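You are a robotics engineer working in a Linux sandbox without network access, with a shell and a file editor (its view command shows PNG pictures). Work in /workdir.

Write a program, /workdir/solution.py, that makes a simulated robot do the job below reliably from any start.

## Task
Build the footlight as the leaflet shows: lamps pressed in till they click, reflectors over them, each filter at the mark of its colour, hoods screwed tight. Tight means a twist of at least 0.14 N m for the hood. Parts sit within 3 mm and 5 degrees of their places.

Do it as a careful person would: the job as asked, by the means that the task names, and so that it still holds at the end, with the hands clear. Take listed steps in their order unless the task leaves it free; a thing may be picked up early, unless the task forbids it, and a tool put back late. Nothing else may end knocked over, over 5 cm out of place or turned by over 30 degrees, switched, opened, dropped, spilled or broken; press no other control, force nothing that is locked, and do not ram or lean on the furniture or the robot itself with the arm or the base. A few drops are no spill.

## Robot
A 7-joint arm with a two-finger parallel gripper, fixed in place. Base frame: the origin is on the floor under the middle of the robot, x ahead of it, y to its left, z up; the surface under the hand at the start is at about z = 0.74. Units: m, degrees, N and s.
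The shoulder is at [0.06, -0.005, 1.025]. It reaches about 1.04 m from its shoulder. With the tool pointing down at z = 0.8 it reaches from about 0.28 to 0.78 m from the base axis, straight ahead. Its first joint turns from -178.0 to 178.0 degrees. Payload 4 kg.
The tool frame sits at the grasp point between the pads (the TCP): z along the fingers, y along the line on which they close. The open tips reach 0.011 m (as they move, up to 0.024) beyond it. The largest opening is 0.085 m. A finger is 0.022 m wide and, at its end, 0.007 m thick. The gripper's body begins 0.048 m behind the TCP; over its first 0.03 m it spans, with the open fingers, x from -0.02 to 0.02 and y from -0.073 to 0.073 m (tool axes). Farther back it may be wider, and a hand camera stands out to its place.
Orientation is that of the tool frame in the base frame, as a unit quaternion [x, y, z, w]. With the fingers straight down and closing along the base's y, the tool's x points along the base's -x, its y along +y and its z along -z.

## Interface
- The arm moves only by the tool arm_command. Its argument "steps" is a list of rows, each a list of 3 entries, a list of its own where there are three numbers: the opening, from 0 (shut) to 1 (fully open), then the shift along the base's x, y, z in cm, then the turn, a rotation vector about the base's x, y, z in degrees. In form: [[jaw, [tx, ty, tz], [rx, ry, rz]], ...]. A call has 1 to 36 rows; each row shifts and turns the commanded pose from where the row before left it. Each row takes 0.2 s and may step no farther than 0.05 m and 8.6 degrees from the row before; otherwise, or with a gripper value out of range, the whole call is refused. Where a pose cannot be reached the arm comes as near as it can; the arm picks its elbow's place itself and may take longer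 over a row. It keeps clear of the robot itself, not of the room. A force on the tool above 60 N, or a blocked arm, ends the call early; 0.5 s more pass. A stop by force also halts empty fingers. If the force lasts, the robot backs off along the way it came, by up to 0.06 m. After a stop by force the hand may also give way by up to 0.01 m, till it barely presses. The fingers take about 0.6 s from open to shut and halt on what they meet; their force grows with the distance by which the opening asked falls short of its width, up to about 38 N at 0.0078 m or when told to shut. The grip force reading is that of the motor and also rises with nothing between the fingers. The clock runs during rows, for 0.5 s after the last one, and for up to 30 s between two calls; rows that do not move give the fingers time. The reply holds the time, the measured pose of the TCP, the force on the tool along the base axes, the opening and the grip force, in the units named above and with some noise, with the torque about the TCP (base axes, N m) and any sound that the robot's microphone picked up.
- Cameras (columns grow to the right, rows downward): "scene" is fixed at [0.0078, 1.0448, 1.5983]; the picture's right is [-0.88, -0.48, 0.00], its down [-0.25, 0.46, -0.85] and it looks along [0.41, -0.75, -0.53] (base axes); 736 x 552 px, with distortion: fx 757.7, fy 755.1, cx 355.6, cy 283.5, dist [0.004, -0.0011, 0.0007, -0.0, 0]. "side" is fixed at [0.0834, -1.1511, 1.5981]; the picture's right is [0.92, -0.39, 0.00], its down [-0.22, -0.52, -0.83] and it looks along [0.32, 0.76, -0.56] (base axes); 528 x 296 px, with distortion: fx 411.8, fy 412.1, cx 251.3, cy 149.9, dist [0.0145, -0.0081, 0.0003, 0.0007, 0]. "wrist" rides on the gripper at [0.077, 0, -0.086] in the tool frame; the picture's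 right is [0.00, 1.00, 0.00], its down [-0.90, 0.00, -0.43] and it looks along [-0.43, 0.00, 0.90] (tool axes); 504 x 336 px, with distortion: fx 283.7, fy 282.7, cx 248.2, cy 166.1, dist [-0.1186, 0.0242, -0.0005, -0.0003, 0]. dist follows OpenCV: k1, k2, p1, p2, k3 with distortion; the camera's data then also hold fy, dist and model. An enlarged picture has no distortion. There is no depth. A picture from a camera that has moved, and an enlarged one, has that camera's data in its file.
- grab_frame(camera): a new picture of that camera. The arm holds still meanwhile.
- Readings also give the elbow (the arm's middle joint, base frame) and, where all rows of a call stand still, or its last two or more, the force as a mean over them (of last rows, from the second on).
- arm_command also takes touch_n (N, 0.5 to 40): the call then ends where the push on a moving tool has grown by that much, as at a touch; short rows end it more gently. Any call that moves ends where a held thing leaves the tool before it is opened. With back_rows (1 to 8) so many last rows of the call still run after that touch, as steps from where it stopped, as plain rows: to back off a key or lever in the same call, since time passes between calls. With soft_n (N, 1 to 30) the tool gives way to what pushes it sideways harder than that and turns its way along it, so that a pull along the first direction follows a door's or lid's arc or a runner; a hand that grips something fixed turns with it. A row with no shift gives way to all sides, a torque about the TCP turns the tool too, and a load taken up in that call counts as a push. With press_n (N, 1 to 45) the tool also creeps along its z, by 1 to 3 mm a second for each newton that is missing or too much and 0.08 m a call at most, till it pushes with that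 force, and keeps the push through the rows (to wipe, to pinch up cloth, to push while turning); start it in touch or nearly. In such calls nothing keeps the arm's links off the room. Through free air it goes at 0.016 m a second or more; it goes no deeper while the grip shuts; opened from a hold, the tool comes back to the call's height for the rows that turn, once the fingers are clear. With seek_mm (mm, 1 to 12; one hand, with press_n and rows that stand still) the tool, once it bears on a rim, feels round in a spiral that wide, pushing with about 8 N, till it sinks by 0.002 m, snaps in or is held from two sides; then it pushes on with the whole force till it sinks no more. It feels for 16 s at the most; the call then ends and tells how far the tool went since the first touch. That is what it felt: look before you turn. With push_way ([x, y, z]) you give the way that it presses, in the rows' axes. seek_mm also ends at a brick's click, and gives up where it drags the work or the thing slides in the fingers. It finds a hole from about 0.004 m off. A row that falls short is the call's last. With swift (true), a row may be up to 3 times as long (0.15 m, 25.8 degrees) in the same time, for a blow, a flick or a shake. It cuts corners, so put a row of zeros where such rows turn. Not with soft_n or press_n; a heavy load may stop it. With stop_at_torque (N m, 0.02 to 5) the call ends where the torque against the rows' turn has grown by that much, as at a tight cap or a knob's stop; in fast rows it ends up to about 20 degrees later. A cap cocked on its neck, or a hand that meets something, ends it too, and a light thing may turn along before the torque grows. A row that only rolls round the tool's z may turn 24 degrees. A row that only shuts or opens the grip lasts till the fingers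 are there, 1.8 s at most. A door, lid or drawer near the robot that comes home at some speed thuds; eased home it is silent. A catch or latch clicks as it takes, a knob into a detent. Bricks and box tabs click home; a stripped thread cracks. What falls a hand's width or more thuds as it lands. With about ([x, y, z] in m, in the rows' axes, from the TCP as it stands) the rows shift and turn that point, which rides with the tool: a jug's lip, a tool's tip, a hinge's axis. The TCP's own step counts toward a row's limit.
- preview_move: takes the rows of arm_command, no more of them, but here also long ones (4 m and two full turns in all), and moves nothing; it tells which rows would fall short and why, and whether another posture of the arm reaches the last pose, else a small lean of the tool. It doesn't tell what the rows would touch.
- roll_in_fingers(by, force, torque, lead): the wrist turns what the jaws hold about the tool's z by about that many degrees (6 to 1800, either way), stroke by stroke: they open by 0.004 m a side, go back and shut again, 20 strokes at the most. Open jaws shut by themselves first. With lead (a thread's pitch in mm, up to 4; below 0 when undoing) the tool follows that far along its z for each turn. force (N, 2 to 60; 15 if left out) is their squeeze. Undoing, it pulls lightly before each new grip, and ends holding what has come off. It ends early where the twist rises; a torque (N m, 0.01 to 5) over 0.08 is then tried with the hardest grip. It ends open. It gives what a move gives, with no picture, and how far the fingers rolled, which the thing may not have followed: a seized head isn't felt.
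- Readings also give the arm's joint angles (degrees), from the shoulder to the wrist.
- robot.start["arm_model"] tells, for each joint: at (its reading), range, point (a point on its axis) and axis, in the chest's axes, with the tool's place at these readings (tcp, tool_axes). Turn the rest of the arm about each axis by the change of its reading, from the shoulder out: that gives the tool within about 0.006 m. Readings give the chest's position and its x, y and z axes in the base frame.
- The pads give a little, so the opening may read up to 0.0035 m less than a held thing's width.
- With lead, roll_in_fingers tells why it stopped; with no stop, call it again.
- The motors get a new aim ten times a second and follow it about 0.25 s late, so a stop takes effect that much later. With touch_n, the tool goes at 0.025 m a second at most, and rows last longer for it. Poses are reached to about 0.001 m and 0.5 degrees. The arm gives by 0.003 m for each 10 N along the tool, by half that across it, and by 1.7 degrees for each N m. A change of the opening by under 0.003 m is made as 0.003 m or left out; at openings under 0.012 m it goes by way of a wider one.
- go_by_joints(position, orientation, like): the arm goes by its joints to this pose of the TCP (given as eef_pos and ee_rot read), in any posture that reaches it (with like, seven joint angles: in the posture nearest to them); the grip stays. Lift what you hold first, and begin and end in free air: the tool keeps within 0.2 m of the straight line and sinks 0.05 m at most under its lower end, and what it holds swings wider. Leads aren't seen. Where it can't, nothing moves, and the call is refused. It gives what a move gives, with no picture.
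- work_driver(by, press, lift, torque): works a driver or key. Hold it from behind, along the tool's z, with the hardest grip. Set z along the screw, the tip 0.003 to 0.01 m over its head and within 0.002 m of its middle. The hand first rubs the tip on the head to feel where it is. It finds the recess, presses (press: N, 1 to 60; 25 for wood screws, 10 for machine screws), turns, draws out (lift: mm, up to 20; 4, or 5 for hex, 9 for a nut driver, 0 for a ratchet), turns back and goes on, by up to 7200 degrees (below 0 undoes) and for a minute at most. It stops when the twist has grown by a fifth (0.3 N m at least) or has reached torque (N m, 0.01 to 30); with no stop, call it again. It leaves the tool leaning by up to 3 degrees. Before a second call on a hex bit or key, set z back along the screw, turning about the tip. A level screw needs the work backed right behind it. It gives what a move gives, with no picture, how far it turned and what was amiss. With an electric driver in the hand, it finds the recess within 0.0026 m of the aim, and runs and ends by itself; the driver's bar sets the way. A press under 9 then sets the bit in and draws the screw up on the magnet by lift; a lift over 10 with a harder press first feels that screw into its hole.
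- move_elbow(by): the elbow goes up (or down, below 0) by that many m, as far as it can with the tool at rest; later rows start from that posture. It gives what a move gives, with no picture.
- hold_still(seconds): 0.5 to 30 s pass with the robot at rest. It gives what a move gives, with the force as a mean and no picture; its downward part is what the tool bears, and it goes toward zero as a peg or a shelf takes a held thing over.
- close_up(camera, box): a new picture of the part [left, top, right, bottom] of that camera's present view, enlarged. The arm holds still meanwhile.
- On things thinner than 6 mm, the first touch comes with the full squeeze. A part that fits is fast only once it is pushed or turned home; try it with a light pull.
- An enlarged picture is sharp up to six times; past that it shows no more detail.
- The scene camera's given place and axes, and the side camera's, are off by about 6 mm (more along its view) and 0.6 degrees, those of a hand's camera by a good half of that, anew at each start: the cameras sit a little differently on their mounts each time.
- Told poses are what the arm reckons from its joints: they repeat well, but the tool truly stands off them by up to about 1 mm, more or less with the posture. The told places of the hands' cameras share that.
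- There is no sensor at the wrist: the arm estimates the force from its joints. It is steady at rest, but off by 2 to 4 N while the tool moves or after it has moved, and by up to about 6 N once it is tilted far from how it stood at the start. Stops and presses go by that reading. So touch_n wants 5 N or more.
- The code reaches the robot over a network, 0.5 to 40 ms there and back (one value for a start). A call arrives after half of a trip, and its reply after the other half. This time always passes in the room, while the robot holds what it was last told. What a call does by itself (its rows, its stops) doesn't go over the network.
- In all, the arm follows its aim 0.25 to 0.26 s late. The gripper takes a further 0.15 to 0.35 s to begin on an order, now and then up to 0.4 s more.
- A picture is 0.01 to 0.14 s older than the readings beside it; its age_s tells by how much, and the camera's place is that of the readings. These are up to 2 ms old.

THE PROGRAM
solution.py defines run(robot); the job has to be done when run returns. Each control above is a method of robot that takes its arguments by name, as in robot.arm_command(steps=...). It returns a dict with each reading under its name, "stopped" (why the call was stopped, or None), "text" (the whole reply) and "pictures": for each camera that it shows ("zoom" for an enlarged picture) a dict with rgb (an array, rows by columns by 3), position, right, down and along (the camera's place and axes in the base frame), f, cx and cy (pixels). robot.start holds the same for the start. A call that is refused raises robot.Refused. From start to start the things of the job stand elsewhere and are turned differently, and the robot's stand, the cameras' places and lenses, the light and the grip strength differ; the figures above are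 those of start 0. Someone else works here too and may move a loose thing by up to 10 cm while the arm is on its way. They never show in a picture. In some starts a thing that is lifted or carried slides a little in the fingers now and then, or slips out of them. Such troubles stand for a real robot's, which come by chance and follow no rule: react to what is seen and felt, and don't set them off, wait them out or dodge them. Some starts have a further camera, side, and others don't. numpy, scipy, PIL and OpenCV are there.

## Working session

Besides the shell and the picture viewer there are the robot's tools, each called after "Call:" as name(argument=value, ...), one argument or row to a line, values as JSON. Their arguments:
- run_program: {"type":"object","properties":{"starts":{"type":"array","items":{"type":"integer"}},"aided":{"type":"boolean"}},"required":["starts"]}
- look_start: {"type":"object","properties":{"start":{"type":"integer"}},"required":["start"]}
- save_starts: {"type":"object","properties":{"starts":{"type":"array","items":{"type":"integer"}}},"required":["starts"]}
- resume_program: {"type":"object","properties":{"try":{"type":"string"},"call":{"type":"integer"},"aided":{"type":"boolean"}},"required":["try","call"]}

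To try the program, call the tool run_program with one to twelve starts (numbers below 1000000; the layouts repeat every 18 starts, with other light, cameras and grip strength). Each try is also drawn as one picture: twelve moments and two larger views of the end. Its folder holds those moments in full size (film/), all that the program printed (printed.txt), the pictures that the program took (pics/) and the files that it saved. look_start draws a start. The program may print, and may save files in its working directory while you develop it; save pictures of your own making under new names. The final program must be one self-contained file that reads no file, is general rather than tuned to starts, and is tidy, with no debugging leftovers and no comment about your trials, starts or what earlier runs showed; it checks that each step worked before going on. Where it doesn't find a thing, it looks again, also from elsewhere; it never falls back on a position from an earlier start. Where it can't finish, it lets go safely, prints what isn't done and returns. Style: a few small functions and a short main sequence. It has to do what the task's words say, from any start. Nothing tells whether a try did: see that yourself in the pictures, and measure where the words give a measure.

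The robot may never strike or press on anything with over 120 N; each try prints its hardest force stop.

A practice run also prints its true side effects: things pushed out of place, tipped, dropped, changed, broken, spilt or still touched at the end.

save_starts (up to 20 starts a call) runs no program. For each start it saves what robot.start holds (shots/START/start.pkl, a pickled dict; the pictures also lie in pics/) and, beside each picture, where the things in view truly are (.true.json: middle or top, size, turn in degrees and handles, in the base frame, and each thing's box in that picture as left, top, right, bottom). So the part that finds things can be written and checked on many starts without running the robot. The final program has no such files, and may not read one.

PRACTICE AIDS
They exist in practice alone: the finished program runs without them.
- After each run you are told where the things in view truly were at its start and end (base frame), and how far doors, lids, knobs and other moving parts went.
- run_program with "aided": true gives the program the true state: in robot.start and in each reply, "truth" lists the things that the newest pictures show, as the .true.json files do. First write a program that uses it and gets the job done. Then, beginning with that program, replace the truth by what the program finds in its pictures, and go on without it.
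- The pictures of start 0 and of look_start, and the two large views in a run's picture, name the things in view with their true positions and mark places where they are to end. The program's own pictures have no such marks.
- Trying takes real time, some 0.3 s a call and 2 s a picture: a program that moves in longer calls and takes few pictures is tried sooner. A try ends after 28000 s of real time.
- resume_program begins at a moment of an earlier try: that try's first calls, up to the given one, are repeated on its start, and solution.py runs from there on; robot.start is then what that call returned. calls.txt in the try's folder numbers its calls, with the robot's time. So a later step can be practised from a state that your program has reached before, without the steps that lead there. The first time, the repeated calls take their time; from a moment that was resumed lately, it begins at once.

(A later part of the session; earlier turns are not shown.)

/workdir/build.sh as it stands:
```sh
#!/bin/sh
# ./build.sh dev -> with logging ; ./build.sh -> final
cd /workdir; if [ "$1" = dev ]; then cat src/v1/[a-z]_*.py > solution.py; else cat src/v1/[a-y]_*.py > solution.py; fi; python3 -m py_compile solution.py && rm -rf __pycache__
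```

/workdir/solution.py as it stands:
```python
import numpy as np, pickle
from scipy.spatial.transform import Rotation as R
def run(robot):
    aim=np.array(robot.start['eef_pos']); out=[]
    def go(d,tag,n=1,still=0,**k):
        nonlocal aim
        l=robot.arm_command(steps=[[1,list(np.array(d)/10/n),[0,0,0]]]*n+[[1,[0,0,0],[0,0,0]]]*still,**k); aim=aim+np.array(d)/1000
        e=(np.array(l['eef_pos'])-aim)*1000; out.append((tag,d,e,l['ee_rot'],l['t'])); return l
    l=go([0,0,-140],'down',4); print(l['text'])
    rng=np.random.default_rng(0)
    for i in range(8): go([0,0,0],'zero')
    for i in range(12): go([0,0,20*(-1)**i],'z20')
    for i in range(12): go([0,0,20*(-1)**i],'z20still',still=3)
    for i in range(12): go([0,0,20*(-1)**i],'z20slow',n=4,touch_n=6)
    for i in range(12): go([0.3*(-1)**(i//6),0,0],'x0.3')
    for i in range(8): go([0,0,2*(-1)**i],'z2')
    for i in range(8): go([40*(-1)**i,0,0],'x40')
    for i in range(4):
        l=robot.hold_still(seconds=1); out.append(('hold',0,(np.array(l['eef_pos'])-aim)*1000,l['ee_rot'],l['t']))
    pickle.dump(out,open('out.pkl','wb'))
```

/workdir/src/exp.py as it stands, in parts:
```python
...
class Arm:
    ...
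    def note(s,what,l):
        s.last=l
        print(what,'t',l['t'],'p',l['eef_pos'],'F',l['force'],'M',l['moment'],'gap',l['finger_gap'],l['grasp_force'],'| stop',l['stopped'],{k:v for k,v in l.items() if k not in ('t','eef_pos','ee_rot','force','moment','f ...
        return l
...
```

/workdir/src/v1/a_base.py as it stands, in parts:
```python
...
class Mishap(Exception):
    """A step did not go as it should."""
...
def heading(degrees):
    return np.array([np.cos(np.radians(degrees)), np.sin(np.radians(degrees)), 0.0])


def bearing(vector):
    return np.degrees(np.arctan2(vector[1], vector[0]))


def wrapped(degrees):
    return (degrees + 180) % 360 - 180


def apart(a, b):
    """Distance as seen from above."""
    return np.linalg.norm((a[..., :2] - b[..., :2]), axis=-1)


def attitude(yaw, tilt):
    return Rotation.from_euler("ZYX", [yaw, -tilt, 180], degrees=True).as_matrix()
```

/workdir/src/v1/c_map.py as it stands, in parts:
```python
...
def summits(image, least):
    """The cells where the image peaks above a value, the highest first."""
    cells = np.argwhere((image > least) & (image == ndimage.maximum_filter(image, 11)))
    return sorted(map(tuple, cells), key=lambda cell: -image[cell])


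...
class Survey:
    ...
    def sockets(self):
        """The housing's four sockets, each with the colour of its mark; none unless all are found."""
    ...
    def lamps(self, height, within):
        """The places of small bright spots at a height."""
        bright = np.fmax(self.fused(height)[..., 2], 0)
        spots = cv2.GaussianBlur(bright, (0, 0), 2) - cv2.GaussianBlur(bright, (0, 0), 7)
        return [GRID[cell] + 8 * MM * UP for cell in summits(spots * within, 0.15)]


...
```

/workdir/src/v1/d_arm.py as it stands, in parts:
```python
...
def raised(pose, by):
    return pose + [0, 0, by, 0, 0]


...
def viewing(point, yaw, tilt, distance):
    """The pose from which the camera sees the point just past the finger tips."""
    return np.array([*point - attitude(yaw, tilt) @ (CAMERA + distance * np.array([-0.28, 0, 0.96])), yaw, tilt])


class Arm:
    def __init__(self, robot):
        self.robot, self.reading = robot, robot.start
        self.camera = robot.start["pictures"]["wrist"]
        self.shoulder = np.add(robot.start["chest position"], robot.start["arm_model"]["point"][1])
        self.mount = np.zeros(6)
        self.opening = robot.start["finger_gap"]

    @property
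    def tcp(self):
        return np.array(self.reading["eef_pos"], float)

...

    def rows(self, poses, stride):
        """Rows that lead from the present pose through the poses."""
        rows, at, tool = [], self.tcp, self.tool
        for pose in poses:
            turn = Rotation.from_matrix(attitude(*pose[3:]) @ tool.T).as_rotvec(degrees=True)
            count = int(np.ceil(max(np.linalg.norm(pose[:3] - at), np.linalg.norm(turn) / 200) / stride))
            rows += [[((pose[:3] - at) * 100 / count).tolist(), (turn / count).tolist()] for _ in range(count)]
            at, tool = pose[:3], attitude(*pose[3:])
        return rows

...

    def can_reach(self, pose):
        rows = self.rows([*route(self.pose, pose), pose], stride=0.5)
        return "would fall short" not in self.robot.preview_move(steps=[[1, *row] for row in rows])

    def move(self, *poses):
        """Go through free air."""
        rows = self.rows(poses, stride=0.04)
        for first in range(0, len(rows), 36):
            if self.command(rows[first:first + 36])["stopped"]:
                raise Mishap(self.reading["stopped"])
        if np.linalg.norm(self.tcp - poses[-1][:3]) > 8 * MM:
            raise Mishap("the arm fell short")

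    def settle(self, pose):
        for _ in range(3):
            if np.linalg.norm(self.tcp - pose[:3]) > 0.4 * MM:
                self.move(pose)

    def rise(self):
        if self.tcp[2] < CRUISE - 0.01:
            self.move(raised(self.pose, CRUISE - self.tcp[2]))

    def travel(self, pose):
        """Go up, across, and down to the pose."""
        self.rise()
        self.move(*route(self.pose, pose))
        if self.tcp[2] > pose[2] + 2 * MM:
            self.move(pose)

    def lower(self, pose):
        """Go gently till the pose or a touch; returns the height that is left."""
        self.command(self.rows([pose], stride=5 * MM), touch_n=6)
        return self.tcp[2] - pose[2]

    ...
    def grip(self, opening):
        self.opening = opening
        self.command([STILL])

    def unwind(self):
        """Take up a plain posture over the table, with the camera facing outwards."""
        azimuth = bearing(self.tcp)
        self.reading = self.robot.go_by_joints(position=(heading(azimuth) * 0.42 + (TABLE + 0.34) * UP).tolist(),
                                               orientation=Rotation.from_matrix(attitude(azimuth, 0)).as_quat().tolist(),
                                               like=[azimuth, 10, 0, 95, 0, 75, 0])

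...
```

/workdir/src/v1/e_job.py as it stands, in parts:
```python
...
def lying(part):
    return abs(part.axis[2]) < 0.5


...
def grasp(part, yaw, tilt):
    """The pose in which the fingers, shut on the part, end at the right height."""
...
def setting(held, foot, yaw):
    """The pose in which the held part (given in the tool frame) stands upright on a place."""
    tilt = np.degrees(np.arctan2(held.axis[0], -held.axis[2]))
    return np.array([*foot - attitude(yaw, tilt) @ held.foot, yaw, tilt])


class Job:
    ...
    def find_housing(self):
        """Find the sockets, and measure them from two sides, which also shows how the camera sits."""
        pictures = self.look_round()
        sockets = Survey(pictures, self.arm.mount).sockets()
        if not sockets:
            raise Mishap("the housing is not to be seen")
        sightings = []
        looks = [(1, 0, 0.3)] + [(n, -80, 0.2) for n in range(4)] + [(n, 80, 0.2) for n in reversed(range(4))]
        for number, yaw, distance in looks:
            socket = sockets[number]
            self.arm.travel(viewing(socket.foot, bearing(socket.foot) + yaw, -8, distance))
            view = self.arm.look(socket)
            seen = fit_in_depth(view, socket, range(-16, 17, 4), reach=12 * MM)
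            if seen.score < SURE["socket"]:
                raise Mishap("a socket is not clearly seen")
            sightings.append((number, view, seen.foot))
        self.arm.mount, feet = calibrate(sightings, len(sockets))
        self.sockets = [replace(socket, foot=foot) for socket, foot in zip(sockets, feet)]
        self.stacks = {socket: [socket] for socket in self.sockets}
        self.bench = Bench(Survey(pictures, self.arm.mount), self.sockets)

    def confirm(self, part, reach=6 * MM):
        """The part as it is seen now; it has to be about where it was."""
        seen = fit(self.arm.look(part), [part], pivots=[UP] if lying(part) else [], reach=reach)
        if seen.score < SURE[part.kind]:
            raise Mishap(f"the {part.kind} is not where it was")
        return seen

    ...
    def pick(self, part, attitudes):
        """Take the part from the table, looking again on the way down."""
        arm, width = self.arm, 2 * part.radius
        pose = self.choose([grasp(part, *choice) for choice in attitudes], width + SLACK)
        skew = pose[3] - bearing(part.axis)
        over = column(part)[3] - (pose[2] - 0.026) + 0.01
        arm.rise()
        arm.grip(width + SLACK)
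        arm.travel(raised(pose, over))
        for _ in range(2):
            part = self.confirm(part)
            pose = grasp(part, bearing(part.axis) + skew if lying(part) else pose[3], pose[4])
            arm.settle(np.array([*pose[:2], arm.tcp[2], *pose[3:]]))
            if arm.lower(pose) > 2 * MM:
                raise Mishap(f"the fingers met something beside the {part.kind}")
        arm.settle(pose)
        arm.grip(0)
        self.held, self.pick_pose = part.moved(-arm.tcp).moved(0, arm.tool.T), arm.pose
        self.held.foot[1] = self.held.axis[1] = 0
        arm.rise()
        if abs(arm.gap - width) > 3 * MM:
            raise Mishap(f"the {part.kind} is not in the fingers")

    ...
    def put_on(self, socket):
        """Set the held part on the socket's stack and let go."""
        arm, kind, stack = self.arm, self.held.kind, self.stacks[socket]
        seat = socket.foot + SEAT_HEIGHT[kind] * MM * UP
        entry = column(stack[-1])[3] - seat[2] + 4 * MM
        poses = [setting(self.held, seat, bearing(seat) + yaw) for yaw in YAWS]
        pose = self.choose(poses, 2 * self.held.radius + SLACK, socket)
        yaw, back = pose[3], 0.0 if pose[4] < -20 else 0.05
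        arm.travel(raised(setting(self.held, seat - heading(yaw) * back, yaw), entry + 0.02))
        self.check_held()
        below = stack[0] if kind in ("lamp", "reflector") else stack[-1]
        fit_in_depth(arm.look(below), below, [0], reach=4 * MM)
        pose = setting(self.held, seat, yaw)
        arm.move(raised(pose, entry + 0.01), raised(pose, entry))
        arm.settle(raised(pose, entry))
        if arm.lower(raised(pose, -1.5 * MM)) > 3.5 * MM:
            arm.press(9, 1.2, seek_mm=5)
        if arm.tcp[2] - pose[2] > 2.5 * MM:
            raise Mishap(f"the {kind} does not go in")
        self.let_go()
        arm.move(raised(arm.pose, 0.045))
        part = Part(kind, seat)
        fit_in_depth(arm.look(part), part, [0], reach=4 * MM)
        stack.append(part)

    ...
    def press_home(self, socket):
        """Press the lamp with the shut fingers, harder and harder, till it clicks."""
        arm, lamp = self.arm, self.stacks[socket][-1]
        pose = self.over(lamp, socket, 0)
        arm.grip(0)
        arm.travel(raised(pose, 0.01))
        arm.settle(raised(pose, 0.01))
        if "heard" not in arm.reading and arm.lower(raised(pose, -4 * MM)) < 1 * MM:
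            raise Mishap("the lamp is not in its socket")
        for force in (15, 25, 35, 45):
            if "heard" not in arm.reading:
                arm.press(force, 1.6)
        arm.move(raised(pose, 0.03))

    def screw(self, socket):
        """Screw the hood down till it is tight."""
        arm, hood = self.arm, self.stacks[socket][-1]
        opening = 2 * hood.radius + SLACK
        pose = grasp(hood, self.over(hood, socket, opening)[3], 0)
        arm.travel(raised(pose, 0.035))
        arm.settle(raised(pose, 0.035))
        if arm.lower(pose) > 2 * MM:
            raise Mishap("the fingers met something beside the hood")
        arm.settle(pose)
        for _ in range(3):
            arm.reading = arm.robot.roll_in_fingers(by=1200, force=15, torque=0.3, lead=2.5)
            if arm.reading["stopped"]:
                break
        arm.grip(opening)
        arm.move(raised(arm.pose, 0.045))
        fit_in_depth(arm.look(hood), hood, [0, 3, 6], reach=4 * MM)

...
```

```bash
cd /workdir
python3 - <<'E'
import re
p='src/v1/d_arm.py'; s=open(p).read()
s=s.replace('''        self.opening = robot.start["finger_gap"]

''','''        self.opening = robot.start["finger_gap"]
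        self.aim, self.aim_turn = self.tcp, Rotation.from_matrix(self.tool)
        self.sounds = ""

''')
a=s.index('    def rows(self'); b=s.index('    def can_reach')
s=s[:a]+'''    def note(self, reading):
        """Keep a reply. Rows count from the commanded pose, so that is reckoned along and checked here."""
        self.reading = reading
        self.sounds += str(reading.get("heard", ""))
        miss, twist = self.tcp - self.aim, (Rotation.from_matrix(self.tool) * self.aim_turn.inv()).as_rotvec()
        share = 1 if np.linalg.norm(miss) > 1.5 * MM or np.linalg.norm(twist) > 0.02 else 0.3
        self.aim, self.aim_turn = self.aim + share * miss, Rotation.from_rotvec(share * twist) * self.aim_turn
        return reading

    def rows(self, poses, stride):
        """Rows that lead from the commanded pose through the poses."""
        rows, at, tool = [], self.aim, self.aim_turn.as_matrix()
        for pose in poses:
            turn = Rotation.from_matrix(attitude(*pose[3:]) @ tool.T).as_rotvec(degrees=True)
            count = int(max(np.linalg.norm(pose[:3] - at), np.linalg.norm(turn) / 200) / stride) + 1
            rows += [[((pose[:3] - at) * 100 / count).tolist(), (turn / count).tolist()]] * count
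            at, tool = pose[:3], attitude(*pose[3:])
        return rows

    def command(self, rows, **options):
        for shift, turn in rows:
            self.aim = self.aim + np.array(shift) / 100
            self.aim_turn = Rotation.from_rotvec(turn, degrees=True) * self.aim_turn
        return self.note(self.robot.arm_command(steps=[[min(self.opening / 0.085, 1), *row] for row in rows], **options))

'''+s[b:]
a=s.index('    def move(self'); b=s.index('    def rise')
s=s[:a]+'''    def move(self, *poses):
        """Go through free air."""
        for legs in (poses, poses[-1:], poses[-1:]):
            rows = self.rows(legs, stride=0.04)
            for first in range(0, len(rows), 36):
                if self.command(rows[first:first + 36])["stopped"]:
                    raise Mishap(self.reading["stopped"])
            if np.linalg.norm(self.tcp - poses[-1][:3]) < 1.5 * MM:
                return
        if np.linalg.norm(self.tcp - poses[-1][:3]) > 5 * MM:
            raise Mishap("the arm fell short")

'''+s[b:]
s=s.replace('''        self.reading = self.robot.go_by_joints(position=(heading(azimuth) * 0.42 + (TABLE + 0.34) * UP).tolist(),
                                               orientation=Rotation.from_matrix(attitude(azimuth, 0)).as_quat().tolist(),
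                                               like=[azimuth, 10, 0, 95, 0, 75, 0])''','''        self.note(self.robot.go_by_joints(position=(heading(azimuth) * 0.42 + (TABLE + 0.34) * UP).tolist(),
                                          orientation=Rotation.from_matrix(attitude(azimuth, 0)).as_quat().tolist(),
                                          like=[azimuth, 10, 0, 95, 0, 75, 0]))''')
open(p,'w').write(s)

p='src/v1/e_job.py'; s=open(p).read()
a=s.index('        for _ in range(2):\n            part = self.confirm(part)'); b=s.index('        arm.grip(0)\n        self.held, self.pick_pose')
s=s[:a]+'''        for _ in range(2):
            part = self.confirm(part)
            pose = grasp(part, bearing(part.axis) + skew if lying(part) else pose[3], pose[4])
            if apart(pose, arm.tcp) > 0.7 * MM or abs(wrapped(pose[3] - arm.pose[3])) > 2:
                arm.move(np.array([*pose[:2], arm.aim[2], *pose[3:]]))
            if arm.tcp[2] > pose[2] + MM and arm.lower(pose) > 2 * MM:
                raise Mishap(f"the fingers met something beside the {part.kind}")
'''+s[b:]
s=s.replace("        arm.settle(raised(pose, entry))\n","").replace("        arm.settle(raised(pose, 0.01))\n","").replace("        arm.settle(raised(pose, 0.035))\n","").replace("        arm.settle(pose)\n","")
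s=s.replace('''        if "heard" not in arm.reading and arm.lower(raised(pose, -4 * MM)) < 1 * MM:''','''        if "snap" not in arm.sounds and arm.lower(raised(pose, -4 * MM)) < 1 * MM:''').replace('''            if "heard" not in arm.reading:''','''            if "snap" not in arm.sounds:''')
s=s.replace('''        pose = setting(self.held, seat, yaw)
        arm.move(raised(pose, entry + 0.01), raised(pose, entry))
''','''        pose = setting(self.held, seat, yaw)
        arm.move(raised(pose, entry + 0.01), raised(pose, entry))
        arm.sounds = ""
''')
s=s.replace("arm.reading = arm.robot.roll_in_fingers(by=1200, force=15, torque=0.3, lead=2.5)\n            if arm.reading[\"stopped\"]:","if arm.note(arm.robot.roll_in_fingers(by=1200, force=15, torque=0.3, lead=2.5))[\"stopped\"]:")
s=s.replace('''        for number, yaw, distance in looks:
            socket = sockets[number]
            self.arm.travel(viewing(socket.foot, bearing(socket.foot) + yaw, -8, distance))''','''        for number, yaw, distance in looks:
            socket = sockets[number]
            pose = viewing(socket.foot, bearing(socket.foot) + yaw, -8, distance)
            if apart(pose, self.arm.tcp) < 0.1 and abs(wrapped(pose[3] - self.arm.pose[3])) < 30:
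                self.arm.move(pose)
            else:
                self.arm.travel(pose)''')
open(p,'w').write(s)
p='src/v1/c_map.py'; s=open(p).read()
s=s.replace("summits(spots * within, 0.15)","summits(spots * within, 0.21)")
open(p,'w').write(s)
E
grep -n settle src/v1/*; ./build.sh dev
```

```text
(no output)
```

Call:
run_program(
  starts=[36,37],
)

```text
start 36: the program ran to its end; ended at 713 s after 598 calls; force stops 0; side effects: none; picture: runs/016_start36/film.png
truly, at the start (base frame, m): footlight housing middle [0.448, -0.061, 0.768], turned -115.0 degrees; reflector middle [0.657, 0.344, 0.76], turned 107.0 degrees; red filter middle [0.652, 0.041, 0.75], turned 114.0 degrees; reflector middle [0.685, 0.152, 0.76], turned -77.0 degrees; green filter middle [0.686, -0.162, 0.75], turned -70.0 degrees; reflector middle [0.768, 0.394, 0.76], turned 27.0 degrees; blue filter middle [0.736, 0.039, 0.75], turned -80.0 degrees; reflector middle [0.733, 0.266, 0.76], turned 59.0 degrees; yellow filter middle [0.665, -0.075, 0.75], turned -41.0 degrees; lamp middle [0.42, 0.265, 0.748], turned 90.0 degrees; hood middle [0.427, -0.306, 0.77], turned -136.0 degrees; lamp middle [0.423, 0.19, 0.748], turned 107.0 degrees; hood middle [0.504, -0.46, 0.77], turned 55.0 degrees; lamp middle [0.474, 0.235, 0.748], turned -162.0 degrees; hood middle [0.683, -0.249, 0.77], turned -129.0 degrees; lamp middle [0.649, 0.217, 0.748], turned -48.0 degrees
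truly, at the end (base frame, m): footlight housing middle [0.448, -0.061, 0.768], turned -115.0 degrees; reflector middle [0.431, -0.1, 0.807], turned -10.0 degrees; red filter middle [0.652, 0.041, 0.75], turned 114.0 degrees; reflector middle [0.393, -0.178, 0.807], turned -100.0 degrees; green filter middle [0.572, -0.062, 0.784], turned -15.0 degrees; reflector middle [0.502, 0.057, 0.807], turned -54.0 degrees; blue filter middle [0.431, -0.099, 0.832], turned -170.0 degrees; reflector middle [0.572, -0.061, 0.76], turned -21.0 degrees; yellow filter middle [0.393, -0.178, 0.831], turned -58.0 degrees; lamp middle [0.43, -0.1, 0.804], turned -13.0 degrees; hood middle [0.427, -0.306, 0.77], turned -136.0 degrees; lamp middle [0.394, -0.178, 0.804], turned -25.0 degrees; hood middle [0.504, -0.46, 0.77], turned 55.0 degrees; lamp middle [0.466, -0.022, 0.804], turned 41.0 degrees; hood middle [0.683, -0.249, 0.77], turned -129.0 degrees; lamp middle [0.502, 0.056, 0.804], turned -67.0 degrees
#188 Mishap: the lamp is not where it was
#377 Mishap: the filter does not go in
#475 Mishap: the filter does not go in
#515 Mishap: no filter is to be seen
#543 Mishap: no filter is to be seen
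#571 Mishap: no filter is to be seen
#598 Mishap: no filter is to be seen
#598 Not finished: too many mishaps
real 780 s, cpu 61 s

start 37: the program ran to its end; ended at 1297 s after 776 calls; force stops 0; side effects: none; picture: runs/016_start37/film.png
truly, at the start (base frame, m): footlight housing middle [0.603, -0.238, 0.768], turned -90.0 degrees; reflector middle [0.663, 0.107, 0.76], turned -90.0 degrees; red filter middle [0.705, -0.2, 0.75], turned -12.0 degrees; reflector middle [0.64, 0.009, 0.76], turned -66.0 degrees; green filter middle [0.735, -0.381, 0.75], turned 133.0 degrees; reflector middle [0.829, 0.051, 0.76], turned -40.0 degrees; blue filter middle [0.752, -0.104, 0.75], turned -103.0 degrees; reflector middle [0.722, 0.001, 0.76], turned -93.0 degrees; yellow filter middle [0.73, -0.274, 0.75], turned -10.0 degrees; lamp middle [0.642, 0.164, 0.748], turned 132.0 degrees; hood middle [0.416, -0.394, 0.77], turned 49.0 degrees; lamp middle [0.468, 0.132, 0.748], turned 167.0 degrees; hood middle [0.402, -0.53, 0.77], turned 145.0 degrees; lamp middle [0.4, -0.074, 0.748], turned -132.0 degrees; hood middle [0.686, -0.465, 0.77], turned -84.0 degrees; lamp middle [0.462, -0.075, 0.748], turned -29.0 degrees
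truly, at the end (base frame, m): footlight housing middle [0.603, -0.238, 0.768], turned -90.0 degrees; reflector middle [0.603, -0.281, 0.807], turned -124.0 degrees; red filter middle [0.603, -0.109, 0.831], turned -35.0 degrees; reflector middle [0.603, -0.367, 0.807], turned -99.0 degrees; green filter middle [0.603, -0.195, 0.831], turned 156.0 degrees; reflector middle [0.602, -0.109, 0.807], turned -23.0 degrees; blue filter middle [0.603, -0.281, 0.831], turned -119.0 degrees; reflector middle [0.603, -0.195, 0.807], turned -111.0 degrees; yellow filter middle [0.603, -0.367, 0.831], turned -5.0 degrees; lamp middle [0.602, -0.109, 0.804], turned 64.0 degrees; hood middle [0.603, -0.367, 0.81], turned 62.0 degrees; lamp middle [0.603, -0.195, 0.805], turned -29.0 degrees; hood middle [0.603, -0.281, 0.81], turned 158.0 degrees; lamp middle [0.603, -0.367, 0.804], turned -139.0 degrees; hood middle [0.603, -0.195, 0.81], turned -127.0 degrees; lamp middle [0.603, -0.281, 0.804], turned 19.0 degrees
#26 Mishap: the housing is not to be seen
#52 Mishap: the housing is not to be seen
#79 Mishap: the housing is not to be seen
#142 Mishap: the lamp is not where it was
#236 Mishap: the lamp is not where it was
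#369 Mishap: the lamp is not where it was
#411 Mishap: the lamp is not where it was
real 1751 s, cpu 64 s
```

```bash
cd /workdir; f=runs/016_start36/trace.txt; a=$(grep -n "fetch reflector" $f | head -1 | cut -d: -f1); b=$(grep -n "filter does not go in" $f | head -1 | cut -d: -f1); sed -n "${a},${b}p" $f | sed -e 's/ q \[[^]]*\]//' -e "s/{'mean force[^}]*}//" | cut -c1-200 | grep -v "^  #[0-9]* arm_ [0-9]*  t" 
```

```text
== fetch reflector yellow
== pick reflector  [684. 156. 740.]
    chose psi 0 tilt 0 stretch 0.65
    fit[66] fetch/pick/confirm reflector 0.75 [684.3 152.8 740. ] d [ 0.3 -3.2  0. ] dtool [-0.5  3.1 -0. ] turn 0.0
  #278 arm_ 8 {'touch_n': 6} t323 [683.2 153.6 775.5] F [-0.7 -0.6 -1.9] gap 58.4  
    fit[67] fetch/pick/confirm reflector 0.84 [684.4 152.7 740. ] d [ 0.2 -0.2  0. ] dtool [ 0.1  0.2 -0. ] turn 0.0
== put_on socket yellow [ 394.3 -177.7  786.5]
    chose psi 0 tilt 0 stretch 0.39
    fit[68] put_on/check_held reflector 0.84 [ 349.8 -157.8  844.8] d [ 0.8 -0.5  0.5] dtool [ 1.   0.1 -0.5] turn 0.7
    fit[69] put_on socket 0.77 [ 394.5 -177.7  786.8] d [ 0.2 -0.   0.3] dtool [ 0.2 -0.  -0.3] turn 0.0
  #289 arm_ 8 {'touch_n': 6} t336 [ 394.4 -177.8  823. ] F [-2.2 -0.2  1. ] gap 44.0 stopped in row 8: the force on the tool changed by as much as was asked; the commanded pose now lies on the row's l
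    fit[70] put_on reflector 0.92 [ 394.  -177.5  787. ] d [-0.4  0.2  0.5] dtool [-0.4  0.  -0.5] turn 0.0
== fetch reflector blue
== pick reflector  [658. 348. 740.]
    chose psi 0 tilt 15 stretch 0.62
    fit[71] fetch/pick/confirm reflector 0.88 [656.6 344.6 740. ] d [-1.4 -3.4  0. ] dtool [-2.7  2.3 -0.7] turn 0.0
  #300 arm_ 8 {'touch_n': 6} t348 [655.3 343.6 778.1] F [-0.9 -0.9 -0.6] gap 57.9  
    fit[72] fetch/pick/confirm reflector 0.87 [656.9 344.7 740. ] d [0.3 0.1 0. ] dtool [0.3 0.1 0.1] turn 0.0
== put_on socket blue [430.4 -99.2 786.5]
    chose psi -75 tilt 15 stretch 0.38
    fit[73] put_on/check_held reflector 0.84 [428.8 -49.5 844.2] d [ 0.  -0.1  0.5] dtool [ 0.3 -0.  -0.5] turn 0.5
    fit[74] put_on socket 0.66 [429.9 -99.1 782. ] d [-0.5  0.1 -4.5] dtool [-1.2  0.5  4.3] turn 0.0
  #310 arm_ 8 {'touch_n': 6} t360 [430.1 -97.4 824.8] F [-1.9 -0.3 -0.1] gap 43.2 stopped in row 8: the force on the tool changed by as much as was asked; the commanded pose now lies on the row's line
    fit[75] put_on reflector 0.91 [430.4 -99.2 786.9] d [-0.  -0.1  0.4] dtool [ 0.2  0.  -0.4] turn 0.0
== fetch reflector green
== pick reflector  [734. 268. 740.]
    chose psi 0 tilt 15 stretch 0.65
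    fit[76] fetch/pick/confirm reflector 0.88 [733.  266.2 740. ] d [-1.  -1.8  0. ] dtool [-1.5  1.3 -0.4] turn 0.0
  #321 arm_ 8 {'touch_n': 6} t373 [730.7 265.2 778.6] F [-2.1  0.3  0.2] gap 57.9  
    fit[77] fetch/pick/confirm reflector 0.90 [732.9 266.3 740. ] d [-0.1  0.1  0. ] dtool [-0.1 -0.1 -0. ] turn 0.0
== put_on socket green [465.7 -21.1 786.5]
    chose psi -60 tilt 15 stretch 0.39
    fit[78] put_on/check_held reflector 0.81 [442.7  22.7 844.1] d [ 0.2 -0.2  0.1] dtool [ 0.3 -0.1 -0. ] turn 0.7
    fit[79] put_on socket 0.67 [465.8 -21.2 781.9] d [ 0.1 -0.1 -4.6] dtool [-1.1 -0.   4.5] turn 0.0
  #331 arm_ 8 {'touch_n': 6} t385 [464.4 -19.1 825.7] F [-0.2  0.3  4. ] gap 43.2 stopped in row 8: the force on the tool changed by as much as was asked; the commanded pose now lies on the row's line
    fit[80] put_on reflector 0.95 [465.9 -21.2 787.1] d [ 0.1 -0.1  0.6] dtool [ 0.3 -0.1 -0.6] turn 0.0
== fetch reflector red
== pick reflector  [770. 398. 740.]
    chose psi 0 tilt 30 stretch 0.66
    fit[81] fetch/pick/confirm reflector 0.95 [768.7 395.2 740. ] d [-1.3 -2.8  0. ] dtool [-2.1  1.9 -1.2] turn 0.0
  #344 arm_ 8 {'touch_n': 6} t401 [763.8 393.2 779. ] F [-3.   0.  -0.6] gap 57.3  
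    fit[82] fetch/pick/confirm reflector 0.95 [768.6 395.  740. ] d [-0.1 -0.1  0. ] dtool [-0.1  0.1 -0.1] turn 0.0
== put_on socket red [501.9  57.1 786.5]
    chose psi -60 tilt 30 stretch 0.40
    fit[83] put_on/check_held reflector 0.96 [472.1  97.7 843.9] d [-0.4  0.2 -0.4] dtool [-0.5  0.2  0.1] turn 1.3
    fit[84] put_on socket 0.79 [502.1  56.4 786.7] d [ 0.2 -0.6  0.2] dtool [0.6 0.2 0.2] turn 0.0
  #354 arm_ 8 {'touch_n': 6} t413 [498.8  61.6 825.8] F [-2.4  0.8  2.5] gap 44.0 stopped in row 8: the force on the tool changed by as much as was asked; the commanded pose now lies on the row's line
    fit[85] put_on reflector 0.97 [502.3  57.3 786.1] d [ 0.3  0.2 -0.4] dtool [-0.2 -0.4  0.4] turn 0.0
== fetch filter yellow
== pick filter yellow [666. -72. 740.]
    chose psi 0 tilt 0 stretch 0.61
    fit[86] fetch/pick/confirm filter 0.81 [665.4 -74.7 740. ] d [-0.6 -2.7  0. ] dtool [-0.3  2.7  0. ] turn 0.0
  #366 arm_ 7 {'touch_n': 6} t426 [665.1 -74.7 763.1] F [-2.4  0.9 -1.2] gap 57.9  
    fit[87] fetch/pick/confirm filter 0.74 [665.6 -74.8 740. ] d [ 0.2 -0.1  0. ] dtool [0.2 0.1 0. ] turn 0.0
== put_on socket yellow [ 394.3 -177.7  786.5]
    chose psi 0 tilt 0 stretch 0.40
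    fit[88] put_on/check_held filter 0.65 [ 348.1 -157.5  849.4] d [-0.5  0.2 -0.1] dtool [-0.5 -0.   0.1] turn 0.2
    fit[89] put_on reflector 0.95 [ 393.4 -177.4  785.3] d [-0.9  0.3 -1.2] dtool [-0.9  0.1  1.2] turn 0.0
  #376 arm_ 3 {'touch_n': 6} t436 [ 394.1 -177.7  848.7] F [-0.2  1.4 -0.9] gap 44.0 stopped in row 3: the force on the tool changed by as much as was asked; the commanded pose now lies on the row's l
  #377 arm_ 6 {'press_n': 9, 'seek_mm': 5} t453 [ 392.  -176.9  848.1] F [-0.1 -2.7  5.2] gap 44.0  
!!! Mishap: the filter does not go in
```

View /workdir/runs/016_start36/film.png

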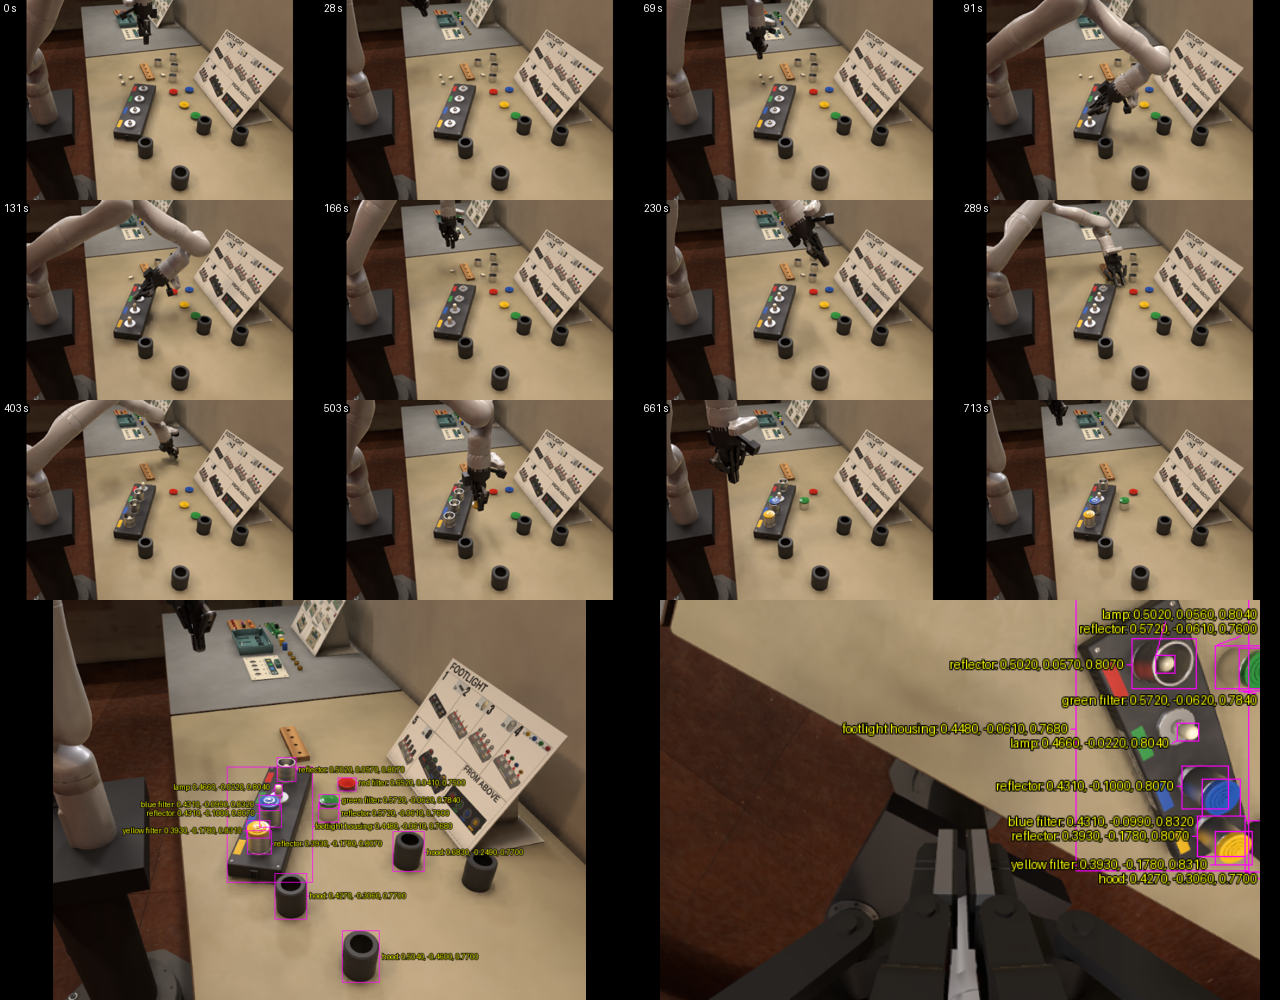

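```bash
cd /workdir; cat > tmp/tr.sh <<'E'
#!/bin/sh
# tr.sh RUN [from-pattern] : compact trace
sed -e 's/ q \[[^]]*\]//' -e "s/{'mean force': [^]]*\],* *//" -e 's/ dtool \[[^]]*\]//' -e 's/stopped in row.*as was asked.*/TOUCH/' -e 's/  */ /g' runs/$1/trace.txt | grep -v "^ #[0-9]* arm_ [0-9]* t[^}a-z]*gap [0-9.]* *}* *$" | cut -c1-${2:-170}
E
chmod +x tmp/tr.sh; tmp/tr.sh 016_start37 | awk '/fetch reflector/{exit} {print}' | grep -v "^== \(look_round\|recover\|inspect\|pick\)\|go_b\|mount\|chose" | head -120
```

```text
== find_housing
!!! Mishap: the housing is not to be seen
== find_housing
!!! Mishap: the housing is not to be seen
== find_housing
!!! Mishap: the housing is not to be seen
== find_housing
 #107 arm_ 1 t123 [ 633.9 -292.8 984.9] F [-1. 1.3 -1.1] gap 5.2 {'out of reach, approached as far as the arm can': 'row 1 (row 1: joint 4, 6 at its end (1 is at the shou
 fit[48] find_housing socket 0.88 [ 605.8 -279.8 788.5] d [ 1.8 -0.5 2. ] turn 0.0
 fit[49] find_housing socket 0.88 [ 604. -371.4 789. ] d [-0. -5.4 2.5] turn 0.0
 fit[50] find_housing socket 0.90 [ 604.5 -284.9 789.9] d [ 0.5 -5.6 3.4] turn 0.0
 fit[51] find_housing socket 0.91 [ 604.7 -199.2 789.3] d [ 0.7 -6.5 2.8] turn 0.0
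 fit[52] find_housing socket 0.89 [ 606.1 -112.3 789.8] d [ 2.1 -6.3 3.3] turn 0.0
 fit[53] find_housing socket 0.86 [ 601. -106.7 788.7] d [-3. -0.7 2.2] turn 0.0
 fit[54] find_housing socket 0.89 [ 601.4 -192.7 789. ] d [-2.6 -0. 2.5] turn 0.0
 fit[55] find_housing socket 0.89 [ 602.1 -278.7 788.7] d [-1.9 0.6 2.2] turn 0.0
 fit[56] find_housing socket 0.91 [ 601.8 -364.9 789.7] d [-2.2 1.1 3.2] turn 0.0
 parts hood[ 628 -639] hood[ 686 -465] hood[ 402 -529] hood[ 416 -395] yfilter[ 730 -275] bfilter[ 752 -105] rfilter[ 706 -201] gfilter[ 734 -381] reflector[722 0] reflec
== fetch lamp yellow
 fit[57] fetch/inspect lamp 0.64 [409.6 -64.2 748. ] d [3.5 0.7 0. ] turn 48.0
 fit[58] fetch/pick/confirm lamp 0.57 [409.1 -63.1 748. ] d [-0.5 1.1 0. ] turn 0.2
 #141 arm_ 6 {'touch_n': 6} t169 [391.4 -84. 766.7] F [-0.6 2.7 0. ] gap 30.4 
 fit[59] fetch/pick/confirm lamp 0.29 [411.2 -64.8 748. ] d [ 1.6 -1.2 0. ] turn 2.6
!!! Mishap: the lamp is not where it was
 parts hood[ 628 -639] hood[ 686 -465] hood[ 402 -529] hood[ 416 -393] bfilter[ 752 -103] yfilter[ 730 -275] rfilter[ 706 -199] gfilter[ 734 -381] reflector[664 106] refl
== fetch lamp yellow
 fit[72] fetch/inspect lamp 0.64 [409.4 -64.2 748. ] d [3.4 0.7 0. ] turn 48.0
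 fit[73] fetch/pick/confirm lamp 0.54 [409.2 -63.5 748. ] d [-0.2 0.7 0. ] turn 0.0
 #182 arm_ 6 {'touch_n': 6} t216 [390.6 -84.8 766. ] F [ 0.5 0.4 -0.3] gap 29.5 
 fit[74] fetch/pick/confirm lamp 0.41 [409.5 -63.3 748. ] d [-0. 0.5 0. ] turn 1.6
== put_on socket yellow [ 602.3 -368.3 786.5]
 fit[75] put_on/check_held lamp 0.60 [ 602.4 -368.1 820.7] d [-0.1 0.4 -0.8] turn 1.0
 fit[76] put_on socket 0.82 [ 602.8 -367.8 785.6] d [ 0.5 0.6 -0.9] turn 0.0
 #193 arm_ 3 {'touch_n': 6} t230 [ 589.7 -380.2 822.9] F [ 0. 2.1 -0.2] gap 16.0 TOUCH
 #194 arm_ 6 {'press_n': 9, 'seek_mm': 5} t247 [ 587.2 -379.7 817.5] F [ 7.7 -4.7 8.3] gap 16.0 'the tool went since the first touch': [-0.0021, 0.0009, -0.0004]}
 fit[77] put_on lamp 0.46 [ 601.7 -368.4 789.9] d [-0.6 -0. -0.3] turn 0.0
== press_home socket yellow [ 602.3 -368.3 786.5]
 #204 arm_ 3 {'touch_n': 6} t260 [ 601.9 -367.8 844.2] F [1. 2.5 0.5] gap 0.0 TOUCH
 #205 arm_ 8 {'press_n': 15} t262 [ 603.5 -368.7 843.5] F [-0.9 4.4 15. ] gap 0.0 }
 #206 arm_ 8 {'press_n': 25} t264 [ 603.8 -368.7 843.3] F [-3.5 5.7 24.6] gap 0.0 }
 #207 arm_ 8 {'press_n': 35} t266 [ 603.9 -368.8 843.2] F [-6.8 8.1 33.9] gap 0.0 }
 #208 arm_ 8 {'press_n': 45} t268 [ 604.3 -369.3 843.3] F [-11.4 11.1 46. ] gap 0.0 }
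 #209 arm_ 1 t269 [ 602.1 -368.4 843. ] F [0.3 0.3 4.8] gap 0.0 {'heard': 'snap'}
== fetch lamp blue
 fit[78] fetch/inspect lamp 0.58 [449. -68.6 748. ] d [0.1 0.1 0. ] turn 151.1
 fit[79] fetch/pick/confirm lamp 0.57 [449.8 -68.4 748. ] d [0.9 0.3 0. ] turn 0.5
 #223 arm_ 6 {'touch_n': 6} t283 [466.6 -77.3 765.4] F [-0.7 0.8 0.7] gap 30.1 
 fit[80] fetch/pick/confirm lamp 0.40 [450.6 -68. 748. ] d [ 0.5 -0. 0. ] turn 1.9
== put_aside
 #230 arm_ 5 {'touch_n': 6} t291 [ 470.2 -139.9 765.5] F [-0.3 -0.9 4.9] gap 16.0 
 fit[81] fetch/inspect lamp 0.09 [ 454.6 -126. 748.1] d [-6.8 -2.2 0. ] turn 121.8
!!! Mishap: the lamp is not where it was
 parts hood[ 686 -465] hood[ 628 -639] hood[ 416 -395] hood[ 402 -531] bfilter[ 752 -105] yfilter[ 730 -275] gfilter[ 734 -381] rfilter[ 706 -201] reflector[640 6] reflec
== fetch lamp blue
 fit[94] fetch/inspect lamp 0.55 [ 447.4 -125.8 748. ] d [-1. 3.6 0. ] turn 103.7
 fit[95] fetch/pick/confirm lamp 0.56 [ 447.2 -125.3 748. ] d [-0.4 0.5 0. ] turn 0.6
 #274 arm_ 6 {'touch_n': 6} t341 [ 453.2 -152. 765.8] F [-1. 0.6 -1. ] gap 30.1 
 fit[96] fetch/pick/confirm lamp 0.37 [ 446.8 -124.8 748. ] d [0.7 0.8 0. ] turn 4.3
== put_on socket blue [ 602.6 -282. 786.5]
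 fit[97] put_on/check_held lamp 0.58 [ 602.1 -282.4 821.3] d [0.1 0.1 0.1] turn 1.0
 fit[98] put_on socket 0.81 [ 602.7 -281.7 785.8] d [ 0.1 0.3 -0.7] turn 0.0
 #285 arm_ 3 {'touch_n': 6} t357 [ 594.7 -298.6 817.4] F [-1. 0.3 1.5] gap 15.7 
 fit[99] put_on lamp 0.53 [ 602.8 -282.6 789.4] d [ 0.2 -0.6 -0.8] turn 0.0
== press_home socket blue [ 602.6 -282. 786.5]
 #294 arm_ 3 {'touch_n': 6} t367 [ 602.5 -282. 844.1] F [-0.1 1.5 0.4] gap 0.0 TOUCH
 #295 arm_ 8 {'press_n': 15} t369 [ 604.6 -283. 843.5] F [-1.7 3.2 14.9] gap 0.0 }
 #296 arm_ 8 {'press_n': 25} t371 [ 603.9 -282.8 842.7] F [-5.5 5.4 24.6] gap 0.0 'heard': 'snap'}
== fetch lamp green
 fit[100] fetch/inspect lamp 0.64 [483.4 127.8 748. ] d [ 2.8 -0.8 0. ] turn 13.1
 fit[101] fetch/pick/confirm lamp 0.75 [483.7 128.1 748. ] d [0.3 0.4 0. ] turn 0.1
 #310 arm_ 6 {'touch_n': 6} t385 [465. 132.3 765.4] F [-0.7 1.4 1.1] gap 30.1 
 fit[102] fetch/pick/confirm lamp 0.71 [484.2 127.6 748. ] d [ 0.5 -0.5 0. ] turn 0.0
== put_aside
 #318 arm_ 5 {'touch_n': 6} t394 [409.7 160. 765.3] F [-0.2 1.1 2.6] gap 16.0 
 fit[103] fetch/inspect lamp 0.56 [428.8 151.9 747.9] d [8. 6.9 0. ] turn 53.4
 fit[104] fetch/pick/confirm lamp 0.54 [429.5 151.9 747.9] d [ 0.7 -0.1 0. ] turn 0.2
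 #330 arm_ 6 {'touch_n': 6} t409 [413. 174.9 766. ] F [1.5 2.9 2. ] gap 29.5 
 fit[105] fetch/pick/confirm lamp 0.37 [429.9 152.1 747.9] d [ 0.1 -0. 0. ] turn 1.2
== put_on socket green [ 602.5 -196.3 786.5]
 fit[106] put_on/check_held lamp 0.59 [ 603.1 -197.2 821.4] d [-0.7 -0.5 0.1] turn 1.2
 fit[107] put_on socket 0.84 [ 602.6 -195.8 786. ] d [ 0.1 0.4 -0.5] turn 0.0
 #341 arm_ 3 {'touch_n': 6} t420 [ 596.9 -212.8 817.1] F [-1.3 0.8 1.6] gap 16.0 
 fit[108] put_on lamp 0.50 [ 602. -196.5 789.7] d [-0.5 -0.3 -0.5] turn 0.0
== press_home socket green [ 602.5 -196.3 786.5]
 #350 arm_ 3 {'touch_n': 6} t431 [ 602.9 -195.9 844.1] F [-0.5 1.2 1.3] gap 0.0 TOUCH
 #351 arm_ 8 {'press_n': 15} t433 [ 604.1 -196.4 843.8] F [-2.5 2.4 15.1] gap 0.0 }
 #352 arm_ 8 {'press_n': 25} t435 [ 604.9 -196.9 843.4] F [-4.8 2.6 25. ] gap 0.0 }
 #353 arm_ 8 {'press_n': 35} t437 [ 605.4 -196.4 843.3] F [-8.7 4.1 35.7] gap 0.0 }
 #354 arm_ 8 {'press_n': 45} t439 [ 605.4 -196.4 843.3] F [-12.1 5.4 45.3] gap 0.0 }
== fetch lamp red
 fit[109] fetch/inspect lamp 0.59 [652.7 152.5 748. ] d [ 0.5 -0.5 0. ] turn 47.0
 fit[110] fetch/pick/confirm lamp 0.57 [653. 152.7 748. ] d [0.4 0.3 0. ] turn 0.7
 #368 arm_ 6 {'touch_n': 6} t454 [634.7 173.1 765.2] F [-0.1 0.8 1.4] gap 30.1 
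 fit[111] fetch/pick/confirm lamp 0.35 [653.1 152.4 748. ] d [-0.4 -0.8 0. ] turn 2.9
!!! Mishap: the lamp is not where it was
 parts hood[ 628 -641] hood[ 686 -465] hood[ 402 -531] hood[ 416 -395] bfilter[ 752 -105] yfilter[ 730 -275] rfilter[ 706 -199] gfilter[ 734 -381] reflector[664 106] refl
== fetch lamp red
 fit[124] fetch/inspect lamp 0.59 [652.9 152.6 748. ] d [ 0.8 -0.4 0. ] turn 47.2
 fit[125] fetch/pick/confirm lamp 0.55 [652.8 152.8 748. ] d [-0. 0.2 0. ] turn 0.5
 #410 arm_ 6 {'touch_n': 6} t507 [633.2 173.5 766.1] F [0.4 2.6 0.7] gap 30.1 
 fit[126] fetch/pick/confirm lamp 0.32 [652.9 152.6 748. ] d [0.4 0.1 0. ] turn 1.5
!!! Mishap: the lamp is not where it was
 parts hood[ 686 -465] hood[ 628 -639] hood[ 416 -393] hood[ 402 -529] bfilter[ 752 -105] yfilter[ 730 -275] gfilter[ 734 -381] rfilter[ 706 -201] reflector[664 106] refl
== fetch lamp red
 fit[139] fetch/inspect lamp 0.60 [652.4 152.4 748. ] d [ 2.2 -2.6 0. ] turn 47.3
 fit[140] fetch/pick/confirm lamp 0.54 [652.7 152.4 748. ] d [0.4 0.2 0. ] turn 0.6
 #450 arm_ 6 {'touch_n': 6} t554 [633.6 173.7 765.6] F [1.1 2.9 1.1] gap 30.1 
 fit[141] fetch/pick/confirm lamp 0.40 [652.9 152.6 748. ] d [0.6 0.5 0. ] turn 1.6
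== put_on socket red [ 603.1 -109.9 786.5]
 fit[142] put_on/check_held lamp 0.57 [ 603.8 -109. 820.5] d [ 0.3 1.3 -0.2] turn 1.0
 fit[143] put_on socket 0.83 [ 603.1 -109.6 786.9] d [-0. 0.3 0.4] turn 0.0
 #461 arm_ 3 {'touch_n': 6} t568 [611.3 -93.9 818.5] F [0.6 2.9 2.8] gap 16.0 
 fit[144] put_on lamp 0.52 [ 603.8 -109.2 790.6] d [0.7 0.7 0.4] turn 0.0
== press_home socket red [ 603.1 -109.9 786.5]
 #470 arm_ 3 {'touch_n': 6} t580 [ 603.3 -110. 844. ] F [1. 1.4 2.9] gap 0.0 TOUCH
 #471 arm_ 8 {'press_n': 15} t582 [ 604.4 -110.4 843.8] F [-1.3 2.3 14.9] gap 0.0 }
 #472 arm_ 8 {'press_n': 25} t584 [ 603.7 -110.1 842.7] F [-7.1 4. 24.1] gap 0.0 'heard': 'snap'}
```

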